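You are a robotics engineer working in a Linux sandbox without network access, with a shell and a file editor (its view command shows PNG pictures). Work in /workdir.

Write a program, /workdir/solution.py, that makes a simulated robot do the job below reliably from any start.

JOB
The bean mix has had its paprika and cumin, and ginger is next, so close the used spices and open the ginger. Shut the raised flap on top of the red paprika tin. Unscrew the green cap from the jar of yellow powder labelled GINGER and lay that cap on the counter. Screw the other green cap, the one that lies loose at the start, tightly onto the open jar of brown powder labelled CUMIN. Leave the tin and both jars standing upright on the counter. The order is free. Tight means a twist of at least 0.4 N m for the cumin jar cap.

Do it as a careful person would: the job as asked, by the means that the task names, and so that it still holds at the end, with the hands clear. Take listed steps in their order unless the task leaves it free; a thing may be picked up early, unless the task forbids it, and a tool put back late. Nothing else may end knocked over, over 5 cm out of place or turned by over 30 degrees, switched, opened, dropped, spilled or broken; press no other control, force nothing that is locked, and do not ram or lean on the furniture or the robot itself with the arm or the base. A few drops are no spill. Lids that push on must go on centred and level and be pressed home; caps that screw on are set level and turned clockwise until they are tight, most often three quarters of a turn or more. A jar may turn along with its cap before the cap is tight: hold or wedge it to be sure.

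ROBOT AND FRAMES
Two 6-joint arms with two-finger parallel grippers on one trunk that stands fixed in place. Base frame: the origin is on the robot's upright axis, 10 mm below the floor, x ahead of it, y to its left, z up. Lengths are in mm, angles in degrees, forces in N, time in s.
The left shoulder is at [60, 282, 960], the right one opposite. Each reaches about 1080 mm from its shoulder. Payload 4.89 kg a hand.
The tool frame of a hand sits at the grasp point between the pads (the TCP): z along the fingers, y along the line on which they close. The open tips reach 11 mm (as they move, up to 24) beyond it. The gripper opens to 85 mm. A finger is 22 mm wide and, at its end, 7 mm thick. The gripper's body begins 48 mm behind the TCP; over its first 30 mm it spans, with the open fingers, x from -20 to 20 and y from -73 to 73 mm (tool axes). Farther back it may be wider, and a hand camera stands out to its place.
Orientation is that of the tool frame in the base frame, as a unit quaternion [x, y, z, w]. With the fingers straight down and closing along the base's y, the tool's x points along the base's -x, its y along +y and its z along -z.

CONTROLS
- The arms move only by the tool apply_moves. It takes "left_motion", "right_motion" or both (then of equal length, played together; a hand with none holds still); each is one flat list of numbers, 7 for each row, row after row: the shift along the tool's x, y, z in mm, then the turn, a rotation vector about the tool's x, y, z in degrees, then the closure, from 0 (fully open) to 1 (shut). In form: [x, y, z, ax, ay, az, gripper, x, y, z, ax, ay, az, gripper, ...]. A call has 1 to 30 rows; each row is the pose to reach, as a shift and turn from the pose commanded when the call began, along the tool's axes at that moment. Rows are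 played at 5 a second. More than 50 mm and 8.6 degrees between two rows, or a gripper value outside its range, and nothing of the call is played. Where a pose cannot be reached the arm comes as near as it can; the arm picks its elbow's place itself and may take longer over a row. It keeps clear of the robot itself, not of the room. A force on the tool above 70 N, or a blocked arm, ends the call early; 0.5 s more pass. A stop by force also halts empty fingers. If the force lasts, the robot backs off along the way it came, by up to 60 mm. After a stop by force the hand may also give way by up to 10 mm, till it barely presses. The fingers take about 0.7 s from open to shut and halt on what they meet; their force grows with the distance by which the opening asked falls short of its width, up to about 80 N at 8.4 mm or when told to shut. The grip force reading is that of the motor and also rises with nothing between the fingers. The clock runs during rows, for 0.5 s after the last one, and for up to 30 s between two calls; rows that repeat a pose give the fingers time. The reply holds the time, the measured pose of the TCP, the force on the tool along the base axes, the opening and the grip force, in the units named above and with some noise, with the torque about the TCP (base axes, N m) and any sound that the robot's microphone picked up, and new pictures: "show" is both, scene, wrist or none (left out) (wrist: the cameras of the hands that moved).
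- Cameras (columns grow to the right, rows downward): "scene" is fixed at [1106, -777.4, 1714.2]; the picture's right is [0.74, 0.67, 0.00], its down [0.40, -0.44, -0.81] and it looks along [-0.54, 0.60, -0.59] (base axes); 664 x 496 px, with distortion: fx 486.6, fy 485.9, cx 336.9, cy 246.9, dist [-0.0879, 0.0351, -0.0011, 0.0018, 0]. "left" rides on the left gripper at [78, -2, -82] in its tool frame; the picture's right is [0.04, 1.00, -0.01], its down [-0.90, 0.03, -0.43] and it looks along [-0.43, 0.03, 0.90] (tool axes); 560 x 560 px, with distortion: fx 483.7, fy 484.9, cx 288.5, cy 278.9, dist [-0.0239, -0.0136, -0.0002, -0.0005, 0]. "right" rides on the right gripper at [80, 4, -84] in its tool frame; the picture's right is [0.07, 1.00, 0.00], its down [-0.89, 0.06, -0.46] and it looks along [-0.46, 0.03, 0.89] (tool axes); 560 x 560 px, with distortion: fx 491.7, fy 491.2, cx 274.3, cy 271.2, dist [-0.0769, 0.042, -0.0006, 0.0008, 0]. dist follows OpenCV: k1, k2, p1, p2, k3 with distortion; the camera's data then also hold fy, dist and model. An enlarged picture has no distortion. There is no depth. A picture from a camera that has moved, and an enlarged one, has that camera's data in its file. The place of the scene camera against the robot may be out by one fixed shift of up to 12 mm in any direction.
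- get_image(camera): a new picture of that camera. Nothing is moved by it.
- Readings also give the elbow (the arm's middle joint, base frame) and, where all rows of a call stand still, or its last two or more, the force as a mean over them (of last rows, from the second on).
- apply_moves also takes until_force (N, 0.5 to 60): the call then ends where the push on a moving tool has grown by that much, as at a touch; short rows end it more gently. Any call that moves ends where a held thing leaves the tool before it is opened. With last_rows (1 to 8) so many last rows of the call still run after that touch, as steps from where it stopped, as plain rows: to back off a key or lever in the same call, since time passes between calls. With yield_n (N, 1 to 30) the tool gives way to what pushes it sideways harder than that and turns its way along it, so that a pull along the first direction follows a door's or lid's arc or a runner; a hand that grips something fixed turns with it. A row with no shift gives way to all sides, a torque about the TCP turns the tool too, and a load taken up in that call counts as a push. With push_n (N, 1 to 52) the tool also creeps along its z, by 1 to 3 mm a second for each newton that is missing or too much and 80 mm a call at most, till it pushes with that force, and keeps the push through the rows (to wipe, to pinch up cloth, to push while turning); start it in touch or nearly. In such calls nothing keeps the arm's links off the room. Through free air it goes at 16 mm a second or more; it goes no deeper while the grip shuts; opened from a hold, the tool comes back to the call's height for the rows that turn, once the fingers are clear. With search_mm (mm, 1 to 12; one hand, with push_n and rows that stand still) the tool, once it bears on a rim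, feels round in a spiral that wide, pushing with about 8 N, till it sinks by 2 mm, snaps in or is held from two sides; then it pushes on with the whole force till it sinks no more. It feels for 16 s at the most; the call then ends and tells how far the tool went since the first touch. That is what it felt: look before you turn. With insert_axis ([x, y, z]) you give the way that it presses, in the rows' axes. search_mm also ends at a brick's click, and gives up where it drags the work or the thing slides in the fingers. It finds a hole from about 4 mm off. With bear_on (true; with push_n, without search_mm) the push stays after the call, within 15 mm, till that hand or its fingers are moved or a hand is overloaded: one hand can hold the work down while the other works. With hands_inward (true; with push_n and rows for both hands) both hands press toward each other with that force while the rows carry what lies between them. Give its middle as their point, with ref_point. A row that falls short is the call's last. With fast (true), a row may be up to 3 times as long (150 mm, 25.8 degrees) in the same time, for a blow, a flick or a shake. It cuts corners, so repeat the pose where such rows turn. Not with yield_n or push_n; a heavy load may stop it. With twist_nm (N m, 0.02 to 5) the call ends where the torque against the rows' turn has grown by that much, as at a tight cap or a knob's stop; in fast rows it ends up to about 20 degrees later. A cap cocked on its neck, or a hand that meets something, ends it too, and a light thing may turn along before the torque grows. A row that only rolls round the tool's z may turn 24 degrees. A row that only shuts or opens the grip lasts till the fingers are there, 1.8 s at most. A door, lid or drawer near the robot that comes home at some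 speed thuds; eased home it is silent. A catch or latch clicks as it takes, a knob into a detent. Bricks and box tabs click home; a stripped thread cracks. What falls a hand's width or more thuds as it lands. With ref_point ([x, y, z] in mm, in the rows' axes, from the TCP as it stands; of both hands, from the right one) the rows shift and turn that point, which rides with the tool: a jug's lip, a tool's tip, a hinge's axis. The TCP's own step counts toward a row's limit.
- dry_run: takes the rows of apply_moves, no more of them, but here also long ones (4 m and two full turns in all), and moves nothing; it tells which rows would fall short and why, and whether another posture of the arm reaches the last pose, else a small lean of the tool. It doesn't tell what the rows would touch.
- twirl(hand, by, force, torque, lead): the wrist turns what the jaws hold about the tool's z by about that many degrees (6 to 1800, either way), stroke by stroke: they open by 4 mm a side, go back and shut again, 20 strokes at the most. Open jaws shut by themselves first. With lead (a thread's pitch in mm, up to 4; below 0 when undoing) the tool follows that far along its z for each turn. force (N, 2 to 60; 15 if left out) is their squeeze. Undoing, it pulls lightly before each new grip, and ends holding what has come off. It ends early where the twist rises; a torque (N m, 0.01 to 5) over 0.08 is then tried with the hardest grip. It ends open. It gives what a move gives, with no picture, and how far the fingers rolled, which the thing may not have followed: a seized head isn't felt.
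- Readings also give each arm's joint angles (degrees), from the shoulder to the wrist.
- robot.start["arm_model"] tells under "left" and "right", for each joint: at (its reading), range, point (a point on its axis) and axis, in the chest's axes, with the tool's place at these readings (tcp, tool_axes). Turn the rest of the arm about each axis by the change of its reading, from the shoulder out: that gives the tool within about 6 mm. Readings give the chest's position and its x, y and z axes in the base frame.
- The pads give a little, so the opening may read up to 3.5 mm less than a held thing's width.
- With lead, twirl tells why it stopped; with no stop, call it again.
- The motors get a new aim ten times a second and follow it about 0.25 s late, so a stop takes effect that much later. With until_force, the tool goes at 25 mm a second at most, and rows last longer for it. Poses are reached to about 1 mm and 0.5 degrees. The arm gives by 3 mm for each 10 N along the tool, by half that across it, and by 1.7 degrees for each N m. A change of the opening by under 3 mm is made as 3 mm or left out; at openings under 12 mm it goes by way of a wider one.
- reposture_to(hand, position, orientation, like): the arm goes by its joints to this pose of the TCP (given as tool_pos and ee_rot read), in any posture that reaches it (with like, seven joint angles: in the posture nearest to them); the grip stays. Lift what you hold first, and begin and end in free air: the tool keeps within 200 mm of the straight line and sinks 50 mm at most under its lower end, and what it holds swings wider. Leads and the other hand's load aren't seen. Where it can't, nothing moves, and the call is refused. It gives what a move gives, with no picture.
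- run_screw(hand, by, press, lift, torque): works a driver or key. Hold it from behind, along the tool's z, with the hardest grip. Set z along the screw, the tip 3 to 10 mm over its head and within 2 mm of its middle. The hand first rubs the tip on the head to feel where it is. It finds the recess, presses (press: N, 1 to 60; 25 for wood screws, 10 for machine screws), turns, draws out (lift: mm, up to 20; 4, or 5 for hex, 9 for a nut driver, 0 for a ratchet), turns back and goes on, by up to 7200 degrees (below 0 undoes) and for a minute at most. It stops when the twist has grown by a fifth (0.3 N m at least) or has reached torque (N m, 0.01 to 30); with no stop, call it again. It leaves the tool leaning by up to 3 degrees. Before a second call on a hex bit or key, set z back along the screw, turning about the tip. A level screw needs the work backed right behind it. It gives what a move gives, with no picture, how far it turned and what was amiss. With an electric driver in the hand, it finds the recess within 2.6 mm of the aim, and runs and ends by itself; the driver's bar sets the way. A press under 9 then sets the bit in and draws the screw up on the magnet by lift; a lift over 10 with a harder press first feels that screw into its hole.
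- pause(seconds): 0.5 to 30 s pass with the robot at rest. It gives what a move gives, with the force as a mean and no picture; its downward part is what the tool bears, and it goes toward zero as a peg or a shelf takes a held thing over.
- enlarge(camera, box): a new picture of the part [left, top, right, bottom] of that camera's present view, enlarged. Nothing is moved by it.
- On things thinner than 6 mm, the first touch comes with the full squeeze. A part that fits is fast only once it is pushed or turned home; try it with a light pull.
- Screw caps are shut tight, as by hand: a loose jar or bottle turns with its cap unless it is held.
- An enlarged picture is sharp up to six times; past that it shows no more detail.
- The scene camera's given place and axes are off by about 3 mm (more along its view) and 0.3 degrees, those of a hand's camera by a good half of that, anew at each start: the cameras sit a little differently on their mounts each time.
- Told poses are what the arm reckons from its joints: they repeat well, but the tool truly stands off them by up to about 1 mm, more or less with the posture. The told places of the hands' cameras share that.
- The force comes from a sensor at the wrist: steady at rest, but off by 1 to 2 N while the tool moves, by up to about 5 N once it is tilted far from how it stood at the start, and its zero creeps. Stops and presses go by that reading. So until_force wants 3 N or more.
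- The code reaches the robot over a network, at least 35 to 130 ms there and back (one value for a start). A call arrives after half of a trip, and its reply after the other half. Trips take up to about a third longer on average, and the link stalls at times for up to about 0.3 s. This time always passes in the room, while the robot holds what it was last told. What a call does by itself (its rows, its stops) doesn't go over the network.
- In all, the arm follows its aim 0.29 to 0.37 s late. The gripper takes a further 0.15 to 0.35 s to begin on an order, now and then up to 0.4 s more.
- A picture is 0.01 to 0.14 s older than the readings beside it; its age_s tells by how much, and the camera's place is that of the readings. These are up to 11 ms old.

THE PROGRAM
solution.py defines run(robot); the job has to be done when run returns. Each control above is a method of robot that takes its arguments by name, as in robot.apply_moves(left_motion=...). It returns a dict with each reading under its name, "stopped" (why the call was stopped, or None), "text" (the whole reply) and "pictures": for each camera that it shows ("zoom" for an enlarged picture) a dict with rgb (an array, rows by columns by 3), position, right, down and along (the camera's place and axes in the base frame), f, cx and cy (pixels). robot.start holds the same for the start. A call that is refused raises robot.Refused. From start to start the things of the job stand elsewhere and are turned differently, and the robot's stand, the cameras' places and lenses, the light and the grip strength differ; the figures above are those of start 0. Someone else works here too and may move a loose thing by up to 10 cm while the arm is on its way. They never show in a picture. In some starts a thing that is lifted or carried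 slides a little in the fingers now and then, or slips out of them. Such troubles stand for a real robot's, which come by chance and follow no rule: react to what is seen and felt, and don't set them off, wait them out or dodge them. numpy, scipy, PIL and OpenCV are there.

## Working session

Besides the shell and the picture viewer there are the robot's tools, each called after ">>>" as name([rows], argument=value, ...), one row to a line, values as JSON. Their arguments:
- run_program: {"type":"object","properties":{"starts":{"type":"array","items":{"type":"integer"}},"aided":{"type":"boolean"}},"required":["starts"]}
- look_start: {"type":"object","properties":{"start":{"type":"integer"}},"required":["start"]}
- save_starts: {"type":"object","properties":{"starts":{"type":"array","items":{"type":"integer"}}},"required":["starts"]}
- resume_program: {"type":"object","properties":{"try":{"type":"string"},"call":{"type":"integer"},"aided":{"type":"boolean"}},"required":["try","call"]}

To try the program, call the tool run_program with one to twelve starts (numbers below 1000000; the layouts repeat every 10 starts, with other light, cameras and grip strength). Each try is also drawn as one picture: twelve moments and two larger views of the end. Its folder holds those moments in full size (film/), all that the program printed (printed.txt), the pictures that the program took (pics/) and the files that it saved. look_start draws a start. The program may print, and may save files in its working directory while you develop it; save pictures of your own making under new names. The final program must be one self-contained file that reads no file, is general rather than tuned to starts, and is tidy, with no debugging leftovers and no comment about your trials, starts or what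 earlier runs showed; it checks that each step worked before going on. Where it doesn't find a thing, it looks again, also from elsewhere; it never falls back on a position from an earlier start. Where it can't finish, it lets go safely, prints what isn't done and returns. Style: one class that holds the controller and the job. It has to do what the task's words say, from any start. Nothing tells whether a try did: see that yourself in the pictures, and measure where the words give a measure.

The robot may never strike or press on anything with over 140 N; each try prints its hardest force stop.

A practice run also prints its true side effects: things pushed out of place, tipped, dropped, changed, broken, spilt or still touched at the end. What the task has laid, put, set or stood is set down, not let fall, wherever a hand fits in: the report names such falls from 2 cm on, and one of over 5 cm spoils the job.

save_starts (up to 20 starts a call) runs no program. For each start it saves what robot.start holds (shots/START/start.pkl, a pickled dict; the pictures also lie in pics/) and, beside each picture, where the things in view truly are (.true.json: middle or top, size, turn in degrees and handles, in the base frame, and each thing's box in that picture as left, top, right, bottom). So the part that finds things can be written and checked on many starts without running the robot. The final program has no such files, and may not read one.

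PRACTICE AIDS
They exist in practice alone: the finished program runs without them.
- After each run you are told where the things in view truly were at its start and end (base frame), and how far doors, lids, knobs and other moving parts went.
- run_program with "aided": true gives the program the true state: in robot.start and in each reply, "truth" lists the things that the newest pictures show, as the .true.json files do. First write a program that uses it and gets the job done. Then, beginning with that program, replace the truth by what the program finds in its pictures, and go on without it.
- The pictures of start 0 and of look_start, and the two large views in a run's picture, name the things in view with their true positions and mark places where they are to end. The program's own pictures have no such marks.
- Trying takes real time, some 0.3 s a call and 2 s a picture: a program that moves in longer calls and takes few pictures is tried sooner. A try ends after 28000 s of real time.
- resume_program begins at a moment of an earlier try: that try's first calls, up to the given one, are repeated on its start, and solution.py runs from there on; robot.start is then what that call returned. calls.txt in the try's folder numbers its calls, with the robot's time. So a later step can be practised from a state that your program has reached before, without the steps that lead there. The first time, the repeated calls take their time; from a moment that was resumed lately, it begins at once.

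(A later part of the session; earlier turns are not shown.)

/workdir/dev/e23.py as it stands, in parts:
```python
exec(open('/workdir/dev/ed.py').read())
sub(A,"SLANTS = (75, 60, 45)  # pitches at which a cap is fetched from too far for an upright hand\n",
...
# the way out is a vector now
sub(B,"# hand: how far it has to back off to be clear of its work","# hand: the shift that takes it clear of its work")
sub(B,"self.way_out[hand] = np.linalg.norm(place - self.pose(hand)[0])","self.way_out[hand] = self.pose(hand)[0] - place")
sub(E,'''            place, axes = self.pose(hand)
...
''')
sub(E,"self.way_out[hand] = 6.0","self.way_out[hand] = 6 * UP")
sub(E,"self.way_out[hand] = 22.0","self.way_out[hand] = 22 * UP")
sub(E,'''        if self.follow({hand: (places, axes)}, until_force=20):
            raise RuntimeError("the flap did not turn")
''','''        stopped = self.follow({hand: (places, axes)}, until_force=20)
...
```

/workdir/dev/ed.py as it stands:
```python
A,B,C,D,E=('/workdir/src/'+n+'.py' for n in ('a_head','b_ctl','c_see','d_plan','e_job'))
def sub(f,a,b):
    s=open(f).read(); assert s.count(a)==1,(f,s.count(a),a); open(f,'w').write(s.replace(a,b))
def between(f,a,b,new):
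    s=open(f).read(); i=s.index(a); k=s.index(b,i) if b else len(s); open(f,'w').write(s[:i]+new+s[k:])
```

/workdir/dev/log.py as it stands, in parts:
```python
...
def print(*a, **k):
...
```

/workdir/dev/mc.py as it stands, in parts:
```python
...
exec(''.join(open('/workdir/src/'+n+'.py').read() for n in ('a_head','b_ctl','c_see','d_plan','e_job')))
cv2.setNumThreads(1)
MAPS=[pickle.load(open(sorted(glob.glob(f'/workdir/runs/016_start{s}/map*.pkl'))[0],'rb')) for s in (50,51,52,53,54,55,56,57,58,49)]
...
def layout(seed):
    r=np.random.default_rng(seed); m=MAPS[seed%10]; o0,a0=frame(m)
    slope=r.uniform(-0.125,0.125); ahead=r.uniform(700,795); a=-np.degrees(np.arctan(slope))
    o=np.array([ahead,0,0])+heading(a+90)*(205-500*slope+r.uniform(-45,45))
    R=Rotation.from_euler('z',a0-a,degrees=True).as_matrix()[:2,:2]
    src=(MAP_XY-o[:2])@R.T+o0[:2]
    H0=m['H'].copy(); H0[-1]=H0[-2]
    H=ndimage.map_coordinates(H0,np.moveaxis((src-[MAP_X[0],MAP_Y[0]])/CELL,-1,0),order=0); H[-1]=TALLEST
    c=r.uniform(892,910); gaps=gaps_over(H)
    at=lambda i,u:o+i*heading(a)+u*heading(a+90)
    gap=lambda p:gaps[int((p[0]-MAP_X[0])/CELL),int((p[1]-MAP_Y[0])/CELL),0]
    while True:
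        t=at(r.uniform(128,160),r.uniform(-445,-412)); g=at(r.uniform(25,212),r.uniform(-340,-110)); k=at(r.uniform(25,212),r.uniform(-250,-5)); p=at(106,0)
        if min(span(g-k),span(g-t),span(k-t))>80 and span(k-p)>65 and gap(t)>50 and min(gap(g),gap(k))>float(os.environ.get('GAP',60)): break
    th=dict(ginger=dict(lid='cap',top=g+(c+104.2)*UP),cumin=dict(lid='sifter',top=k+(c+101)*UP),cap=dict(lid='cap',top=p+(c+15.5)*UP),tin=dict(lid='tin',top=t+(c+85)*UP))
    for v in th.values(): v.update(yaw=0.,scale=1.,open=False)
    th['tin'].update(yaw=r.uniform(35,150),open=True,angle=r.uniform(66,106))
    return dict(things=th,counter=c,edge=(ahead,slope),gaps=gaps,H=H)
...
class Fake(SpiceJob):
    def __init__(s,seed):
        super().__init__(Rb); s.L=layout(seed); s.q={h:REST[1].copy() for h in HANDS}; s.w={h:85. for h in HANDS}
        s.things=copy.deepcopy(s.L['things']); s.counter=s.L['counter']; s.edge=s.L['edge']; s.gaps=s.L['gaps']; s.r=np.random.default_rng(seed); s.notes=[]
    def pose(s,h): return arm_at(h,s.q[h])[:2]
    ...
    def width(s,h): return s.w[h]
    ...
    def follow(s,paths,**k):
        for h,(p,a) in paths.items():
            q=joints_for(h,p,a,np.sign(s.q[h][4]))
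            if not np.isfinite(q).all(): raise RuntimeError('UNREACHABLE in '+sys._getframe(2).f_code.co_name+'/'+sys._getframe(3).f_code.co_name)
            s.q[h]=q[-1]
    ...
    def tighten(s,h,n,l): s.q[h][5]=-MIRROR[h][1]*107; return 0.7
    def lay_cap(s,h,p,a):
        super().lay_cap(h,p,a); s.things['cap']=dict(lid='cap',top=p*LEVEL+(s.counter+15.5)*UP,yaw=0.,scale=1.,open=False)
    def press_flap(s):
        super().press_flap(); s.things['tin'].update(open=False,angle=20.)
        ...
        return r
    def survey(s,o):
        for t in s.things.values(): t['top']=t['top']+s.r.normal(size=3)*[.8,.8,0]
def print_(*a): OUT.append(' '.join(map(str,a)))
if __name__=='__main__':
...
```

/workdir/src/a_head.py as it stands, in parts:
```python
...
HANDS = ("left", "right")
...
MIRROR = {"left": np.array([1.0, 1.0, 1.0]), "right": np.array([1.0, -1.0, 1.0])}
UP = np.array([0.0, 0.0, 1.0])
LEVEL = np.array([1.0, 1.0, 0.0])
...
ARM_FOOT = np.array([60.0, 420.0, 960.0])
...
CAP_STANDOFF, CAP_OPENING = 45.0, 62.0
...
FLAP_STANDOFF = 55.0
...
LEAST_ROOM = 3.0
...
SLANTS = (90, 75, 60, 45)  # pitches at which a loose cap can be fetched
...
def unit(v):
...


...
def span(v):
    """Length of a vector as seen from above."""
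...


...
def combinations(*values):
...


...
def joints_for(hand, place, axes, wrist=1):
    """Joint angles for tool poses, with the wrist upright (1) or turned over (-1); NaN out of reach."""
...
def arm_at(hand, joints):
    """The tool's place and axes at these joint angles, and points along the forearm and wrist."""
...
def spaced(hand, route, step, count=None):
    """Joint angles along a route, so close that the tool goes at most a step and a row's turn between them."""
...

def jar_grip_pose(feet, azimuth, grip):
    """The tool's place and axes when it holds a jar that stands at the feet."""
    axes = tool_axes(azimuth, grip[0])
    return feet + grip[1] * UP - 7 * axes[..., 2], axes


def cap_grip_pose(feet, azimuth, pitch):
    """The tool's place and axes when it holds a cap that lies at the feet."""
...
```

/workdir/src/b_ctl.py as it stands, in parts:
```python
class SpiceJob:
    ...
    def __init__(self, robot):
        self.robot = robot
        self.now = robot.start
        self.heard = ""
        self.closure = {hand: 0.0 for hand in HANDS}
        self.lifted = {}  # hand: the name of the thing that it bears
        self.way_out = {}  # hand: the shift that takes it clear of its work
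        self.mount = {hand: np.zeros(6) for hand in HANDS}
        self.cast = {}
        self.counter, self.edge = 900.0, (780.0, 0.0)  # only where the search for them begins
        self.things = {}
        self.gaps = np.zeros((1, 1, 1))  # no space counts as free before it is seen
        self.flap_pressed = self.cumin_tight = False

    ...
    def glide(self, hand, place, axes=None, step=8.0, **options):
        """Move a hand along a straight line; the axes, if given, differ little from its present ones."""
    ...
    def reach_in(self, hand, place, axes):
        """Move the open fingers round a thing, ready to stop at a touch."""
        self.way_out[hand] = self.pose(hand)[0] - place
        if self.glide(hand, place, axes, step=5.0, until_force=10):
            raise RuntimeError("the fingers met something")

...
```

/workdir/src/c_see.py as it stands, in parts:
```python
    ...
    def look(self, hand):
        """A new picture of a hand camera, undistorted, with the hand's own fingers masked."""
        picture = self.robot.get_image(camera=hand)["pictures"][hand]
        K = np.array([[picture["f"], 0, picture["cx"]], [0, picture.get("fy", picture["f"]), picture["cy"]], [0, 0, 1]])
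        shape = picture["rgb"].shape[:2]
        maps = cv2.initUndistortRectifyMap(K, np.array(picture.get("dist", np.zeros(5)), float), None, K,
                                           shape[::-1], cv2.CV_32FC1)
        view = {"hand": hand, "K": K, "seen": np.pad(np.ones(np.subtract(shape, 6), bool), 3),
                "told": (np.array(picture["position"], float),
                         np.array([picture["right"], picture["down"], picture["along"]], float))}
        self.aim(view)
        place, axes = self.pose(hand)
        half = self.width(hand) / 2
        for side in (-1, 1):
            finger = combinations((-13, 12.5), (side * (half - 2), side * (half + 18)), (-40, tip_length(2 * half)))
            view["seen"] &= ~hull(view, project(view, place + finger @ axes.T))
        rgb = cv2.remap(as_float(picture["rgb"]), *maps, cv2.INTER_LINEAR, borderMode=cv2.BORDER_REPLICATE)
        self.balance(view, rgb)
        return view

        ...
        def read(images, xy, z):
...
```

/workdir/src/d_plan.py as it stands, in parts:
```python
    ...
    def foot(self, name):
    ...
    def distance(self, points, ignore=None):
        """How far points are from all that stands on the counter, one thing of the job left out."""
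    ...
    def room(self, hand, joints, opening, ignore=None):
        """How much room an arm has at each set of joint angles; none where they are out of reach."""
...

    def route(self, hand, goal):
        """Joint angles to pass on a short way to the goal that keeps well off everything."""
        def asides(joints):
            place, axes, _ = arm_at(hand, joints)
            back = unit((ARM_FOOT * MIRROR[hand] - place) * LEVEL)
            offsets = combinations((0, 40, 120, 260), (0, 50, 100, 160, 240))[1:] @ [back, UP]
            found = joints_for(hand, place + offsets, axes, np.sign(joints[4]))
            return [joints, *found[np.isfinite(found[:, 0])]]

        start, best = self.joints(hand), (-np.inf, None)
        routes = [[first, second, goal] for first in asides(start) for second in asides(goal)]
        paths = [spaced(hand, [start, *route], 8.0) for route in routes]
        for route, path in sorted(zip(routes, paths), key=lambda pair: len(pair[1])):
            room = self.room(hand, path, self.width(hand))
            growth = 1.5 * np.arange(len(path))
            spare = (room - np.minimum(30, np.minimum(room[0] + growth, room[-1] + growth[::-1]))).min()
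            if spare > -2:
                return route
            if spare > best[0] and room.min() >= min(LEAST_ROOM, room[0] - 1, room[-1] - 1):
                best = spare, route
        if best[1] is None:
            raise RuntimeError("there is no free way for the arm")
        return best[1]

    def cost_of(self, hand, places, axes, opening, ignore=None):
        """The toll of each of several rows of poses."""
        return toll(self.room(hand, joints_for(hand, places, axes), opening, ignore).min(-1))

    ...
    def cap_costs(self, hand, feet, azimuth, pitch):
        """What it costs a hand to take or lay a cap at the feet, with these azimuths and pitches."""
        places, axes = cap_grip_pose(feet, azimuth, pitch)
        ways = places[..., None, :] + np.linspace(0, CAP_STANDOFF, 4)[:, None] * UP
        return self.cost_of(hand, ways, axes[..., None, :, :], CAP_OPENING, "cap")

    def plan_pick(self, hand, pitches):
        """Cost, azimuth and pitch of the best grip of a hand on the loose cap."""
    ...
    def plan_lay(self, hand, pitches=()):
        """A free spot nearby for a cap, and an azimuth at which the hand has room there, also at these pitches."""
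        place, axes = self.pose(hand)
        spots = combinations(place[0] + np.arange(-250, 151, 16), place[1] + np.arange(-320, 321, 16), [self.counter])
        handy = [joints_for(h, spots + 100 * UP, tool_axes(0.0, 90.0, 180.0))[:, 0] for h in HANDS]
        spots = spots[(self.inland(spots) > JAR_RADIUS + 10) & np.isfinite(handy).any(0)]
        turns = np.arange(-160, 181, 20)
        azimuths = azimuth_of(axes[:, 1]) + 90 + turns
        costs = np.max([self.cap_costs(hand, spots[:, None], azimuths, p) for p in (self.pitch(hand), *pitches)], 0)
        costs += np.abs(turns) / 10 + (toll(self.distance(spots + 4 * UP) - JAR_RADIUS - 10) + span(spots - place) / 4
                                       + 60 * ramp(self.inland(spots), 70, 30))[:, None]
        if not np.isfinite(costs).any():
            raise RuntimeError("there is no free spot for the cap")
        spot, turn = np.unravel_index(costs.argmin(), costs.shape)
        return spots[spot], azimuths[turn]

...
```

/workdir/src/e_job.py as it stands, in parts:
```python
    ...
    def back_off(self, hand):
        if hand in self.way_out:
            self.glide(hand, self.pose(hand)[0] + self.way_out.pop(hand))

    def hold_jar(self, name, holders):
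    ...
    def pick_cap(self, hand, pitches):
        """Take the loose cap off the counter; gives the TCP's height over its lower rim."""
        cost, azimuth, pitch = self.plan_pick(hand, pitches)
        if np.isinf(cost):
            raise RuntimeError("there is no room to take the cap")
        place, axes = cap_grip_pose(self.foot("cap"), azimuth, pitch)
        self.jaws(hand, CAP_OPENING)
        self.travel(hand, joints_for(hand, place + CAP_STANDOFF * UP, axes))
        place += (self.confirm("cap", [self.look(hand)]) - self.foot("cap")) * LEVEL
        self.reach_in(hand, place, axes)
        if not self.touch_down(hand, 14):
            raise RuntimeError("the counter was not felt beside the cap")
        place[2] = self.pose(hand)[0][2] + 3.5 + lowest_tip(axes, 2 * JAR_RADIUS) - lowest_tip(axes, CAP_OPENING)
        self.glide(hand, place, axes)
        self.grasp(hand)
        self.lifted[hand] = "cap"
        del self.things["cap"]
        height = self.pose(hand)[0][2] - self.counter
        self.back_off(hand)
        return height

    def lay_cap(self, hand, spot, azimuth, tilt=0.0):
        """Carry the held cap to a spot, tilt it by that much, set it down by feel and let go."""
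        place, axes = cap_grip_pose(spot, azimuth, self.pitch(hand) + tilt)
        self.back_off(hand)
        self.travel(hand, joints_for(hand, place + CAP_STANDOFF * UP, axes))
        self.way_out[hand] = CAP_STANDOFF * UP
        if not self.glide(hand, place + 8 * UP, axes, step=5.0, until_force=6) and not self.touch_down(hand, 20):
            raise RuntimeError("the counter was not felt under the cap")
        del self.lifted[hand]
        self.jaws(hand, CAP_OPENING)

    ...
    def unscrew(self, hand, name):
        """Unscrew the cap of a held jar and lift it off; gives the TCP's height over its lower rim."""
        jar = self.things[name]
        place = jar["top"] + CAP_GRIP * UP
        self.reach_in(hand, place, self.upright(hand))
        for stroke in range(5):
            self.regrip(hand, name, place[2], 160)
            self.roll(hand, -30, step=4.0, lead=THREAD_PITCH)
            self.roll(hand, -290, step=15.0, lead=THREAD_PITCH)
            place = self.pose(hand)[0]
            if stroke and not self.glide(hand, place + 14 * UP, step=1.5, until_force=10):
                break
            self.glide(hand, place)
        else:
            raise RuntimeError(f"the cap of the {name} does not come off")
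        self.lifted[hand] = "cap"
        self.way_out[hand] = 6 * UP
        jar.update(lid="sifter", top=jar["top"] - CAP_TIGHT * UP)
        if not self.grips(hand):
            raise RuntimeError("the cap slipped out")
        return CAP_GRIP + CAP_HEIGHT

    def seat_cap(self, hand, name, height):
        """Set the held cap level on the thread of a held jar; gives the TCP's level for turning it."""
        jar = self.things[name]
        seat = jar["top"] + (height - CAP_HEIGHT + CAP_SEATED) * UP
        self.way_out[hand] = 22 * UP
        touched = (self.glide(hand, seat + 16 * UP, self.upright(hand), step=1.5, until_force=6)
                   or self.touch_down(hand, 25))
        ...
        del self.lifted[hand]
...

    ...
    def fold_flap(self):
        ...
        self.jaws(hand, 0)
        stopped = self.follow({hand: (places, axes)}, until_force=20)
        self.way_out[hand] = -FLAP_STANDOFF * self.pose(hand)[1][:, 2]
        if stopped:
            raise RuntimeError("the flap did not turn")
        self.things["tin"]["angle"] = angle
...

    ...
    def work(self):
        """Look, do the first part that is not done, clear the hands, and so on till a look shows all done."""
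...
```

```bash
cd /workdir && cat > dev/e24.py <<'EOF'
exec(open('/workdir/dev/ed.py').read())
sub(B,"# hand: the shift that takes it clear of its work","# hand: how far it has to back off to be clear of its work")
sub(B,"self.way_out[hand] = self.pose(hand)[0] - place","self.way_out[hand] = np.linalg.norm(place - self.pose(hand)[0])")
sub(E,'''            self.glide(hand, self.pose(hand)[0] + self.way_out.pop(hand))
''','''            place, axes = self.pose(hand)
            self.glide(hand, place - self.way_out.pop(hand) * axes[:, 2])
''')
sub(E,"self.way_out[hand] = 6 * UP","self.way_out[hand] = 6.0")
sub(E,"self.way_out[hand] = 22 * UP","self.way_out[hand] = 22.0")
sub(E,'''        stopped = self.follow({hand: (places, axes)}, until_force=20)
        self.way_out[hand] = -FLAP_STANDOFF * self.pose(hand)[1][:, 2]
        if stopped:
''','''        if self.follow({hand: (places, axes)}, until_force=20):
''')
sub(E,"self.way_out[hand] = CAP_STANDOFF * UP","self.way_out[hand] = CAP_STANDOFF")
s=open(E).read(); assert s.count("place + CAP_STANDOFF * UP, axes")==2
open(E,'w').write(s.replace("place + CAP_STANDOFF * UP, axes","place - CAP_STANDOFF * axes[:, 2], axes"))
sub(D,"ways = places[..., None, :] + np.linspace(0, CAP_STANDOFF, 4)[:, None] * UP","ways = places[..., None, :] - np.linspace(0, CAP_STANDOFF, 4)[:, None] * axes[..., None, :, 2]")
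EOF
python dev/e24.py && python - <<'EOF'
s=open('/workdir/dev/mc.py').read()
s=s.replace('''    def lay_cap(s,h,p,a):
        super().lay_cap(h,p,a); s.things['cap']=dict(lid='cap',top=p*LEVEL+(s.counter+15.5)*UP,yaw=0.,scale=1.,open=False)
''','''    def lay_cap(s,h,p,a,tilt=0):
        super().lay_cap(h,p,a,tilt); s.flip=(s.flip+tilt)%360; s.laid=dict(lid='cap',top=p*LEVEL+(s.counter+15.5)*UP,yaw=0.,scale=1.,open=s.flip!=0)
''').replace("s.notes=[]","s.notes=[]; s.laid=None; s.flip=180*s.things['cap']['open']").replace("    def survey(s,o):\n","    def survey(s,o):\n        if s.laid: s.things['cap'],s.laid=s.laid,None\n")
s=s.replace("p=at(106,0)\n","p=at(106,0)\n        if seed>=1000:\n            p=at(r.uniform(30,206),r.uniform(-200,100))\n            if gap(p)<45 or span(p-g)<55: continue\n")
s=s.replace("    th['tin'].update(","    th['cap']['open']=seed>=1000 and seed//10%2==0\n    th['tin'].update(")
open('/workdir/dev/mc.py','w').write(s)
EOF
(timeout 560 python dev/mc.py "[10,63,80,95,100,112]+list(range(1000,1040))" > dev/mc_a.txt 2>&1 &  timeout 560 python dev/mc.py "range(1040,1090)" > dev/mc_b.txt 2>&1 ; wait); cat dev/mc_a.txt dev/mc_b.txt | wc -l; cat dev/mc_a.txt dev/mc_b.txt | grep -vE "All done. \{('move [a-z]+': 1)?\}"
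```

```text
94
1000 Not done: close the cumin jar {'close_cumin: there is no free spot for the cap': 7}
1001 Not done: close the cumin jar {'close_cumin: there is no free spot for the cap': 7}
1002 Not done: close the cumin jar {'close_cumin: there is no free spot for the cap': 7}
1003 Not done: close the cumin jar, open the ginger jar {'close_cumin: there is no free spot for the cap': 1, 'withdraw: there is no free spot for the cap': 2}
1004 Not done: close the cumin jar {'close_cumin: there is no free spot for the cap': 7}
1005 Not done: close the cumin jar {'close_cumin: there is no free spot for the cap': 7}
1006 Not done: close the cumin jar {'close_cumin: there is no free spot for the cap': 7}
1007 Not done: close the cumin jar {'close_cumin: there is no free spot for the cap': 7}
1008 Not done: close the cumin jar {'close_cumin: there is no free spot for the cap': 7}
1009 Not done: close the cumin jar {'close_cumin: there is no free spot for the cap': 7, 'move ginger': 1}
1011 Not done: close the cumin jar {'close_cumin: there is no room to take the cap': 6, 'move cumin': 1}
1015 Not done: close the cumin jar {'close_cumin: there is no room to take the cap': 7}
1017 All done. {'move cumin': 1, 'move ginger': 1}
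1020 Not done: close the cumin jar {'close_cumin: there is no free spot for the cap': 7}
1021 Not done: close the cumin jar {'close_cumin: there is no free spot for the cap': 7}
1022 Not done: close the cumin jar {'close_cumin: there is no free spot for the cap': 7}
1023 Not done: close the cumin jar {'close_cumin: there is no free spot for the cap': 7}
1024 Not done: close the cumin jar {'close_cumin: UNREACHABLE in back_off/pick_cap': 1, 'close_cumin: there is no free spot for the cap': 6}
1025 Not done: close the cumin jar {'close_cumin: there is no free spot for the cap': 7, 'move ginger': 1}
1026 Not done: close the cumin jar {'close_cumin: there is no free spot for the cap': 7}
1027 Not done: close the cumin jar {'close_cumin: there is no free spot for the cap': 7}
1028 Not done: close the cumin jar {'close_cumin: there is no free spot for the cap': 6, 'close_cumin: UNREACHABLE in back_off/pick_cap': 1}
1029 Not done: close the cumin jar {'close_cumin: there is no free spot for the cap': 7}
1031 Not done: close the cumin jar, open the ginger jar {'close_cumin: there is no free way for the arm': 1, 'withdraw: there is no free way for the arm': 2, 'move cumin': 1}
1032 All done. {'open_ginger: there is no free way for the arm': 1}
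1040 Not done: close the cumin jar {'close_cumin: there is no free spot for the cap': 7}
1041 Not done: close the cumin jar {'close_cumin: there is no free spot for the cap': 7}
1042 Not done: close the cumin jar {'close_cumin: there is no free spot for the cap': 7}
1043 Not done: close the cumin jar {'close_cumin: there is no free spot for the cap': 7}
1044 Not done: close the cumin jar {'shut_tin: UNREACHABLE in press_flap/press_flap': 4, 'withdraw: UNREACHABLE in back_off/withdraw': 4, 'close_cumin: there is no free spot for the cap': 7}
1045 Not done: close the cumin jar {'close_cumin: there is no free spot for the cap': 7}
1046 Not done: close the cumin jar {'close_cumin: there is no free spot for the cap': 7}
1047 Not done: close the cumin jar {'close_cumin: there is no free spot for the cap': 7}
1048 Not done: close the cumin jar {'close_cumin: there is no free spot for the cap': 7}
1049 Not done: close the cumin jar {'close_cumin: there is no free spot for the cap': 7}
1060 Not done: close the cumin jar {'close_cumin: there is no free spot for the cap': 7}
1061 Not done: close the cumin jar {'close_cumin: there is no free spot for the cap': 7, 'move ginger': 1}
1062 Not done: close the cumin jar {'close_cumin: there is no free spot for the cap': 7}
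1063 Not done: close the cumin jar {'close_cumin: there is no free spot for the cap': 7}
1064 Not done: close the cumin jar {'close_cumin: there is no free spot for the cap': 7}
1065 Not done: close the cumin jar {'close_cumin: there is no free spot for the cap': 7}
1066 Not done: close the cumin jar {'close_cumin: there is no free spot for the cap': 7}
1067 Not done: close the cumin jar {'close_cumin: there is no free spot for the cap': 7}
1068 Not done: close the cumin jar {'close_cumin: there is no room to take the cap': 7}
1069 Not done: close the cumin jar {'close_cumin: there is no free spot for the cap': 7, 'move ginger': 1}
1070 Not done: close the cumin jar, open the ginger jar {'close_cumin: there is no room to take the cap': 5, 'close_cumin: there is no free spot for the cap': 1, 'withdraw: there is no free spot for the cap': 2}
1076 Not done: shut the paprika tin {'shut_tin: there is no free way for the arm': 7}
1079 Not done: close the cumin jar, open the ginger jar {'close_cumin: there is no free spot for the cap': 1, 'withdraw: there is no free spot for the cap': 2}
1080 Not done: close the cumin jar, open the ginger jar {'close_cumin: there is no free spot for the cap': 1, 'withdraw: there is no free spot for the cap': 2}
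1081 Not done: close the cumin jar {'close_cumin: there is no free spot for the cap': 7}
1082 Not done: close the cumin jar {'close_cumin: there is no free spot for the cap': 7}
1083 Not done: close the cumin jar {'close_cumin: there is no free spot for the cap': 7, 'move ginger': 1}
1084 Not done: close the cumin jar {'close_cumin: there is no free spot for the cap': 7}
1085 Not done: close the cumin jar {'close_cumin: there is no free spot for the cap': 7}
1086 Not done: close the cumin jar {'close_cumin: there is no free spot for the cap': 7}
1087 Not done: close the cumin jar {'close_cumin: there is no free spot for the cap': 7}
```

```bash
cd /workdir && cat > /tmp/u.py <<'EOF'
__name__='x'
exec(open('/workdir/dev/mc.py').read())
np.set_printoptions(precision=0,suppress=True,linewidth=200)
def show(j): print('   edge',np.round(j.edge,2),{k:v['top'][:2] for k,v in j.things.items()})
# flip feasibility on a bare counter
j=Fake(1000); j.things={}; j.gaps=np.full_like(j.gaps,500); j.edge=(750,0)
az=np.arange(0,360,10.)
for x in (790,830,870):
  for y in (100,300,450):
    sp=np.array([x,y,j.counter])
    print(x,y,' '.join(f"{int(p)}:"+''.join('#' if np.isfinite(c) else ('o' if np.isfinite(q) else '.') for c,q in zip(j.cap_costs('left',sp,az,p),joints_for('left',*cap_grip_pose(sp,az,p))[:,0])) for p in (45,90,135)))
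for seed in (1031,1032,1076,1044):
    j=Fake(seed); r0=j.route; f0=j.follow
    def r(h,g):
        try: return r0(h,g)
        except RuntimeError:
            print(seed,sys._getframe(2).f_code.co_name,h,'from',j.q[h],j.pose(h)[0],j.room(h,j.q[h],j.w[h]),'to',g,arm_at(h,g)[0],j.room(h,g,j.w[h]),'w',j.w[h],j.lifted,j.way_out); show(j)
            print('   direct',j.room(h,spaced(h,[j.q[h],g],8.),j.w[h])); raise KeyboardInterrupt
    def f(paths,**k):
        try: return f0(paths,**k)
        except RuntimeError: print(seed,'unreach',[(h,j.q[h]) for h in paths]); raise KeyboardInterrupt
    j.route=r; j.follow=f
    try: j.work()
    except KeyboardInterrupt: pass
for seed in (1011,1015,1068,1070,1079,1003):
    j=Fake(seed); print(seed,[np.array(j.plan_pick(h,SLANTS)) for h in HANDS],j.distance(j.foot('cap')[None]+4*UP,'cap')); show(j)
EOF
python /tmp/u.py
```

```text
790 100 45:#########o.............o##########.. 90:##################################.. 135:.....o#####################o........
790 300 45:..##########o.........o############. 90:..#################################. 135:....o#########################o.....
790 450 45:#..##########oo........o############ 90:#..################################# 135:.....o#########################oo...
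830 100 45:########o...............o#########.. 90:##################################.. 135:......o###################o.........
830 300 45:..#########o............o##########. 90:..#################################. 135:......o######################o......
830 450 45:...#########o............o########## 90:#..################################# 135:.......o######################o.....
870 100 45:.######o.................o########.. 90:##################################.. 135:.......o#################o..........
870 300 45:..########o..............o#########. 90:..#################################. 135:.......o####################o.......
870 450 45:...########o..............o######### 90:...################################# 135:........o####################o......
1031 hover left from [ 12.  59.  26.  85.  90. 132.] [869. 116. 975.] 7.011251300051079 to [ 4. 50. 31. 82. 90. 79.] [ 865.  229. 1043.] 12.000000000000341 w 46.0 {'left': 'cap'} {'right': np.float64(85.00000000000001)}
   edge [790.   0.] {'ginger': array([821., -80.]), 'cumin': array([865., 229.]), 'tin': array([ 912., -235.])}
   direct [  7.   3.  -3.  -6. -10. -10.  -6.  -2.  -1.  -5.  -6.  -8.  -8.  -4.   0.   4.   8.  12.]
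The cumin's cap is tight at 0.70 N m.
1032 lay_cap right from [  14.   51.   32.   82.   90. -160.] [ 823.  -98. 1040.] 7.799999999999386 to [ 20.  58.  28.  86.  90. 147.] [813.  -2. 974.] 5.282254479968756 w 46.0 {'right': 'cap'} {'left': np.float64(85.00000000000003)}
   edge [722.   0.] {'ginger': array([823., -98.]), 'cumin': array([839., 122.]), 'tin': array([ 829., -238.])}
   direct [  8.   6.   5.   3.   2.   0.  -1.  -3.  -4.  -6.  -7.  -8. -10. -10. -10. -10.  -9.  -5.  -7.  -8.  -8.  -8.  -8.  -8.  -6.  -4.  -2.   1.  -0.  -2.  -3.  -7. -10. -12. -13. -13. -10.  -6.  -0.
   3.   2.   3.   4.   5.]
1076 fold_flap right from [-19. -16.  89.  82.  85. -28.] [ 483. -402. 1261.] 261.4190368652344 to [  4.  54.  22.  78.  78. -12.] [ 876. -178. 1081.] 18.562759399414062 w 24 {} {}
   edge [721.  -0.] {'ginger': array([819.,  34.]), 'cumin': array([800., 122.]), 'cap': array([773., 278.]), 'tin': array([ 878., -163.])}
   direct [261. 262. 262. 262. 262. 262. 263. 263. 263. 263. 263. 263. 257. 250. 243. 235. 228. 221. 214. 207. 200. 193. 186. 179. 172. 164. 157. 149. 141. 134. 126. 119. 112. 105.  98.  91.  84.  78.  71.
  65.  60.  54.  47.  40.  34.  27.  21.  15.  10.   5.   0.  -5. -10. -14. -14. -18. -21. -22. -21. -16. -11.  -7.  -5.  -1.   4.   8.  13.  19.]
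1044 unreach [('right', array([  11.,   64.,   16.,  100.,  105., -145.]))]
1011 [array([72., 20., 75.]), array([ 75., 330.,  60.])] [49.]
   edge [754.  -0.] {'ginger': array([852.,  98.]), 'cumin': array([958.,  94.]), 'cap': array([783., 118.]), 'tin': array([ 897., -218.])}
1015 [array([ 11., 200.,  90.]), array([52., 10., 75.])] [71.]
   edge [758.  -0.] {'ginger': array([911., -91.]), 'cumin': array([904.,  46.]), 'cap': array([817.,  81.]), 'tin': array([ 918., -179.])}
1068 [array([inf,  0., 45.]), array([inf,  0., 45.])] [53.]
   edge [773.   0.] {'ginger': array([887., -89.]), 'cumin': array([840.,  47.]), 'cap': array([962., -71.]), 'tin': array([ 907., -292.])}
1070 [array([inf,  0., 45.]), array([inf,  0., 45.])] [37.]
   edge [793.  -0.] {'ginger': array([839.,  54.]), 'cumin': array([982., 144.]), 'cap': array([893.,  27.]), 'tin': array([ 958., -216.])}
1079 [array([314., 280.,  45.]), array([inf,  0., 45.])] [59.]
   edge [789.   0.] {'ginger': array([939., -57.]), 'cumin': array([864.,  17.]), 'cap': array([953.,  23.]), 'tin': array([ 914., -243.])}
1003 [array([inf,  0., 45.]), array([229.,  90.,  45.])] [46.]
   edge [724.  -0.] {'ginger': array([827., -62.]), 'cumin': array([840., 132.]), 'cap': array([894.,  90.]), 'tin': array([ 888., -161.])}
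```

```bash
cd /workdir && cat > dev/e25.py <<'EOF'
exec(open('/workdir/dev/ed.py').read())
between(D,"    def route(self","    def cost_of(",'''    def route(self, hand, goal):
        """Joint angles to pass on a short way to the goal that keeps well off everything."""
        start, best = self.joints(hand), (-np.inf, None)
        for sideways in ([0], [0, -60, 60]):
            routes = [[*detour, goal] for detour in itertools.product(*(asides(hand, joints, sideways)
                                                                        for joints in (start, goal)))]
            paths = [spaced(hand, [start, *route], 8.0) for route in routes]
            for route, path in sorted(zip(routes, paths), key=lambda pair: len(pair[1])):
                room = self.room(hand, path, self.width(hand))
                growth = 1.5 * np.arange(len(path))
                spare = (room - np.minimum(30, np.minimum(room[0] + growth, room[-1] + growth[::-1]))).min()
                if spare > -2:
                    return route
                if spare > best[0] and room.min() >= min(LEAST_ROOM, room[0] - 1, room[-1] - 1):
                    best = spare, route
            if best[1]:
                return best[1]
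        raise RuntimeError("there is no free way for the arm")

''')
sub(A,"def jar_grip_pose(",'''def asides(hand, joints, sideways):
    """The given joint angles, and others that take the tool back, up and that far sideways from there."""
    place, axes, _ = arm_at(hand, joints)
    back = unit((ARM_FOOT * MIRROR[hand] - place) * LEVEL)
    offsets = combinations((0, 40, 120, 260), (0, 50, 100, 160, 240), sideways)[1:] @ [back, UP, np.cross(UP, back)]
    shifted = joints_for(hand, place + offsets, axes, np.sign(joints[4]))
    raised = joints - np.outer((4, 8, 13), [0, 1, 0, 0, 0, 0])  # from the shoulder, as a stretched arm still can
    return [joints, *shifted[np.isfinite(shifted[:, 0])], *raised]


def jar_grip_pose(''')
sub(D,'''        costs = np.max([self.cap_costs(hand, spots[:, None], azimuths, p) for p in (self.pitch(hand), *pitches)], 0)
''','''        costs = np.max([self.cap_costs(hand, spots[:, None] + 6 * UP, azimuths, pitch)
                        for pitch in (self.pitch(hand), *pitches)], axis=0)
''')
EOF
python dev/e25.py; sed -i 's/^cv2.setNumThreads(1)/cv2.setNumThreads(1)\ndef soft(h,p,a,w):\n    JOINT_RANGE[2,0]=7; JOINT_RANGE[5]=[-173,173]; q=joints_for(h,p,a,w); JOINT_RANGE[2,0]=15; JOINT_RANGE[5]=[-168,168]; return q/; s/q=joints_for(h,p,a,np.sign/q=soft(h,p,a,np.sign/' dev/mc.py
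(timeout 570 python dev/mc.py "[1031,1032,1076,1070,1079]+list(range(1000,1010))+list(range(1020,1030))" > dev/mc_a.txt 2>&1 &  timeout 570 python dev/mc.py "list(range(1040,1050))+list(range(1060,1070))+list(range(1080,1088))" > dev/mc_b.txt 2>&1 ; wait); cat dev/mc_a.txt dev/mc_b.txt | wc -l; cat dev/mc_a.txt dev/mc_b.txt | grep -vE "All done. \{('move [a-z]+': 1(, )?)*\}"
```

```text
53
1070 Not done: close the cumin jar {'close_cumin: there is no room to take the cap': 5, 'move cumin': 1}
1000 Not done: close the cumin jar {'close_cumin: UNREACHABLE in back_off/lay_cap': 1}
1003 Not done: close the cumin jar {'close_cumin: UNREACHABLE in back_off/lay_cap': 1}
1008 All done. {'close_cumin: there is no free spot for the cap': 2}
1028 Not done: close the cumin jar {'close_cumin: there is no room to take the cap': 6}
1060 Not done: close the cumin jar {'close_cumin: there is no room to take the cap': 5, 'move cumin': 1}
1063 Not done: close the cumin jar {'close_cumin: UNREACHABLE in back_off/lay_cap': 1}
1068 Not done: close the cumin jar {'close_cumin: there is no room to take the cap': 7}
```

```bash
cd /workdir && ls && ls src dev && cat build.sh && wc -l src/* solution.py && md5sum solution.py dev/sol_v4.py
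```

```text
build.sh
dev
pics
runs
shots
solution.py
src
start0
truth
dev:
base.py
e1.py
e2.py
e20.py
e21.py
e22.py
e23.py
e24.py
e25.py
e3.py
e4.py
e5.py
ed.py
end_a.png
end_b.png
end_c.png
ends.py
flap_a.pkl
flap_b.pkl
grid.py
lg.sh
log.py
m0.png
m1.png
m2.png
mc.py
mc_a.txt
mc_b.txt
mont.py
only_tin.py
p1.py
p2.py
pv.py
rim_a.pkl
rim_a.txt
rim_b.pkl
rim_b.txt
sol_v2.py
sol_v4.py
src_v1
src_v2
src_v3
src_v4
st.py
sv.py
t1.py
t2.py
t20.py
t21.py
t22.py
t3.py
t4.py
t5.py
t6.py
t7.py
t8.py
t9.py
x1.py
x9.py
z.png
z2.png

src:
a_head.py
b_ctl.py
c_see.py
d_plan.py
e_job.py
#!/bin/bash
cd /workdir
cat src/a_head.py src/b_ctl.py src/c_see.py src/d_plan.py src/e_job.py > solution.py
[ -n "$1" ] && cat dev/log.py >> solution.py
[ -n "$2" ] && cat $2 >> solution.py
python -c "import ast;ast.parse(open('solution.py').read())" && wc -l solution.py
   437 src/a_head.py
   135 src/b_ctl.py
   247 src/c_see.py
   185 src/d_plan.py
   323 src/e_job.py
  1264 solution.py
  2591 total
7cc596ab5d5c941dc6fdda731ec02a06  solution.py
7cc596ab5d5c941dc6fdda731ec02a06  dev/sol_v4.py
```

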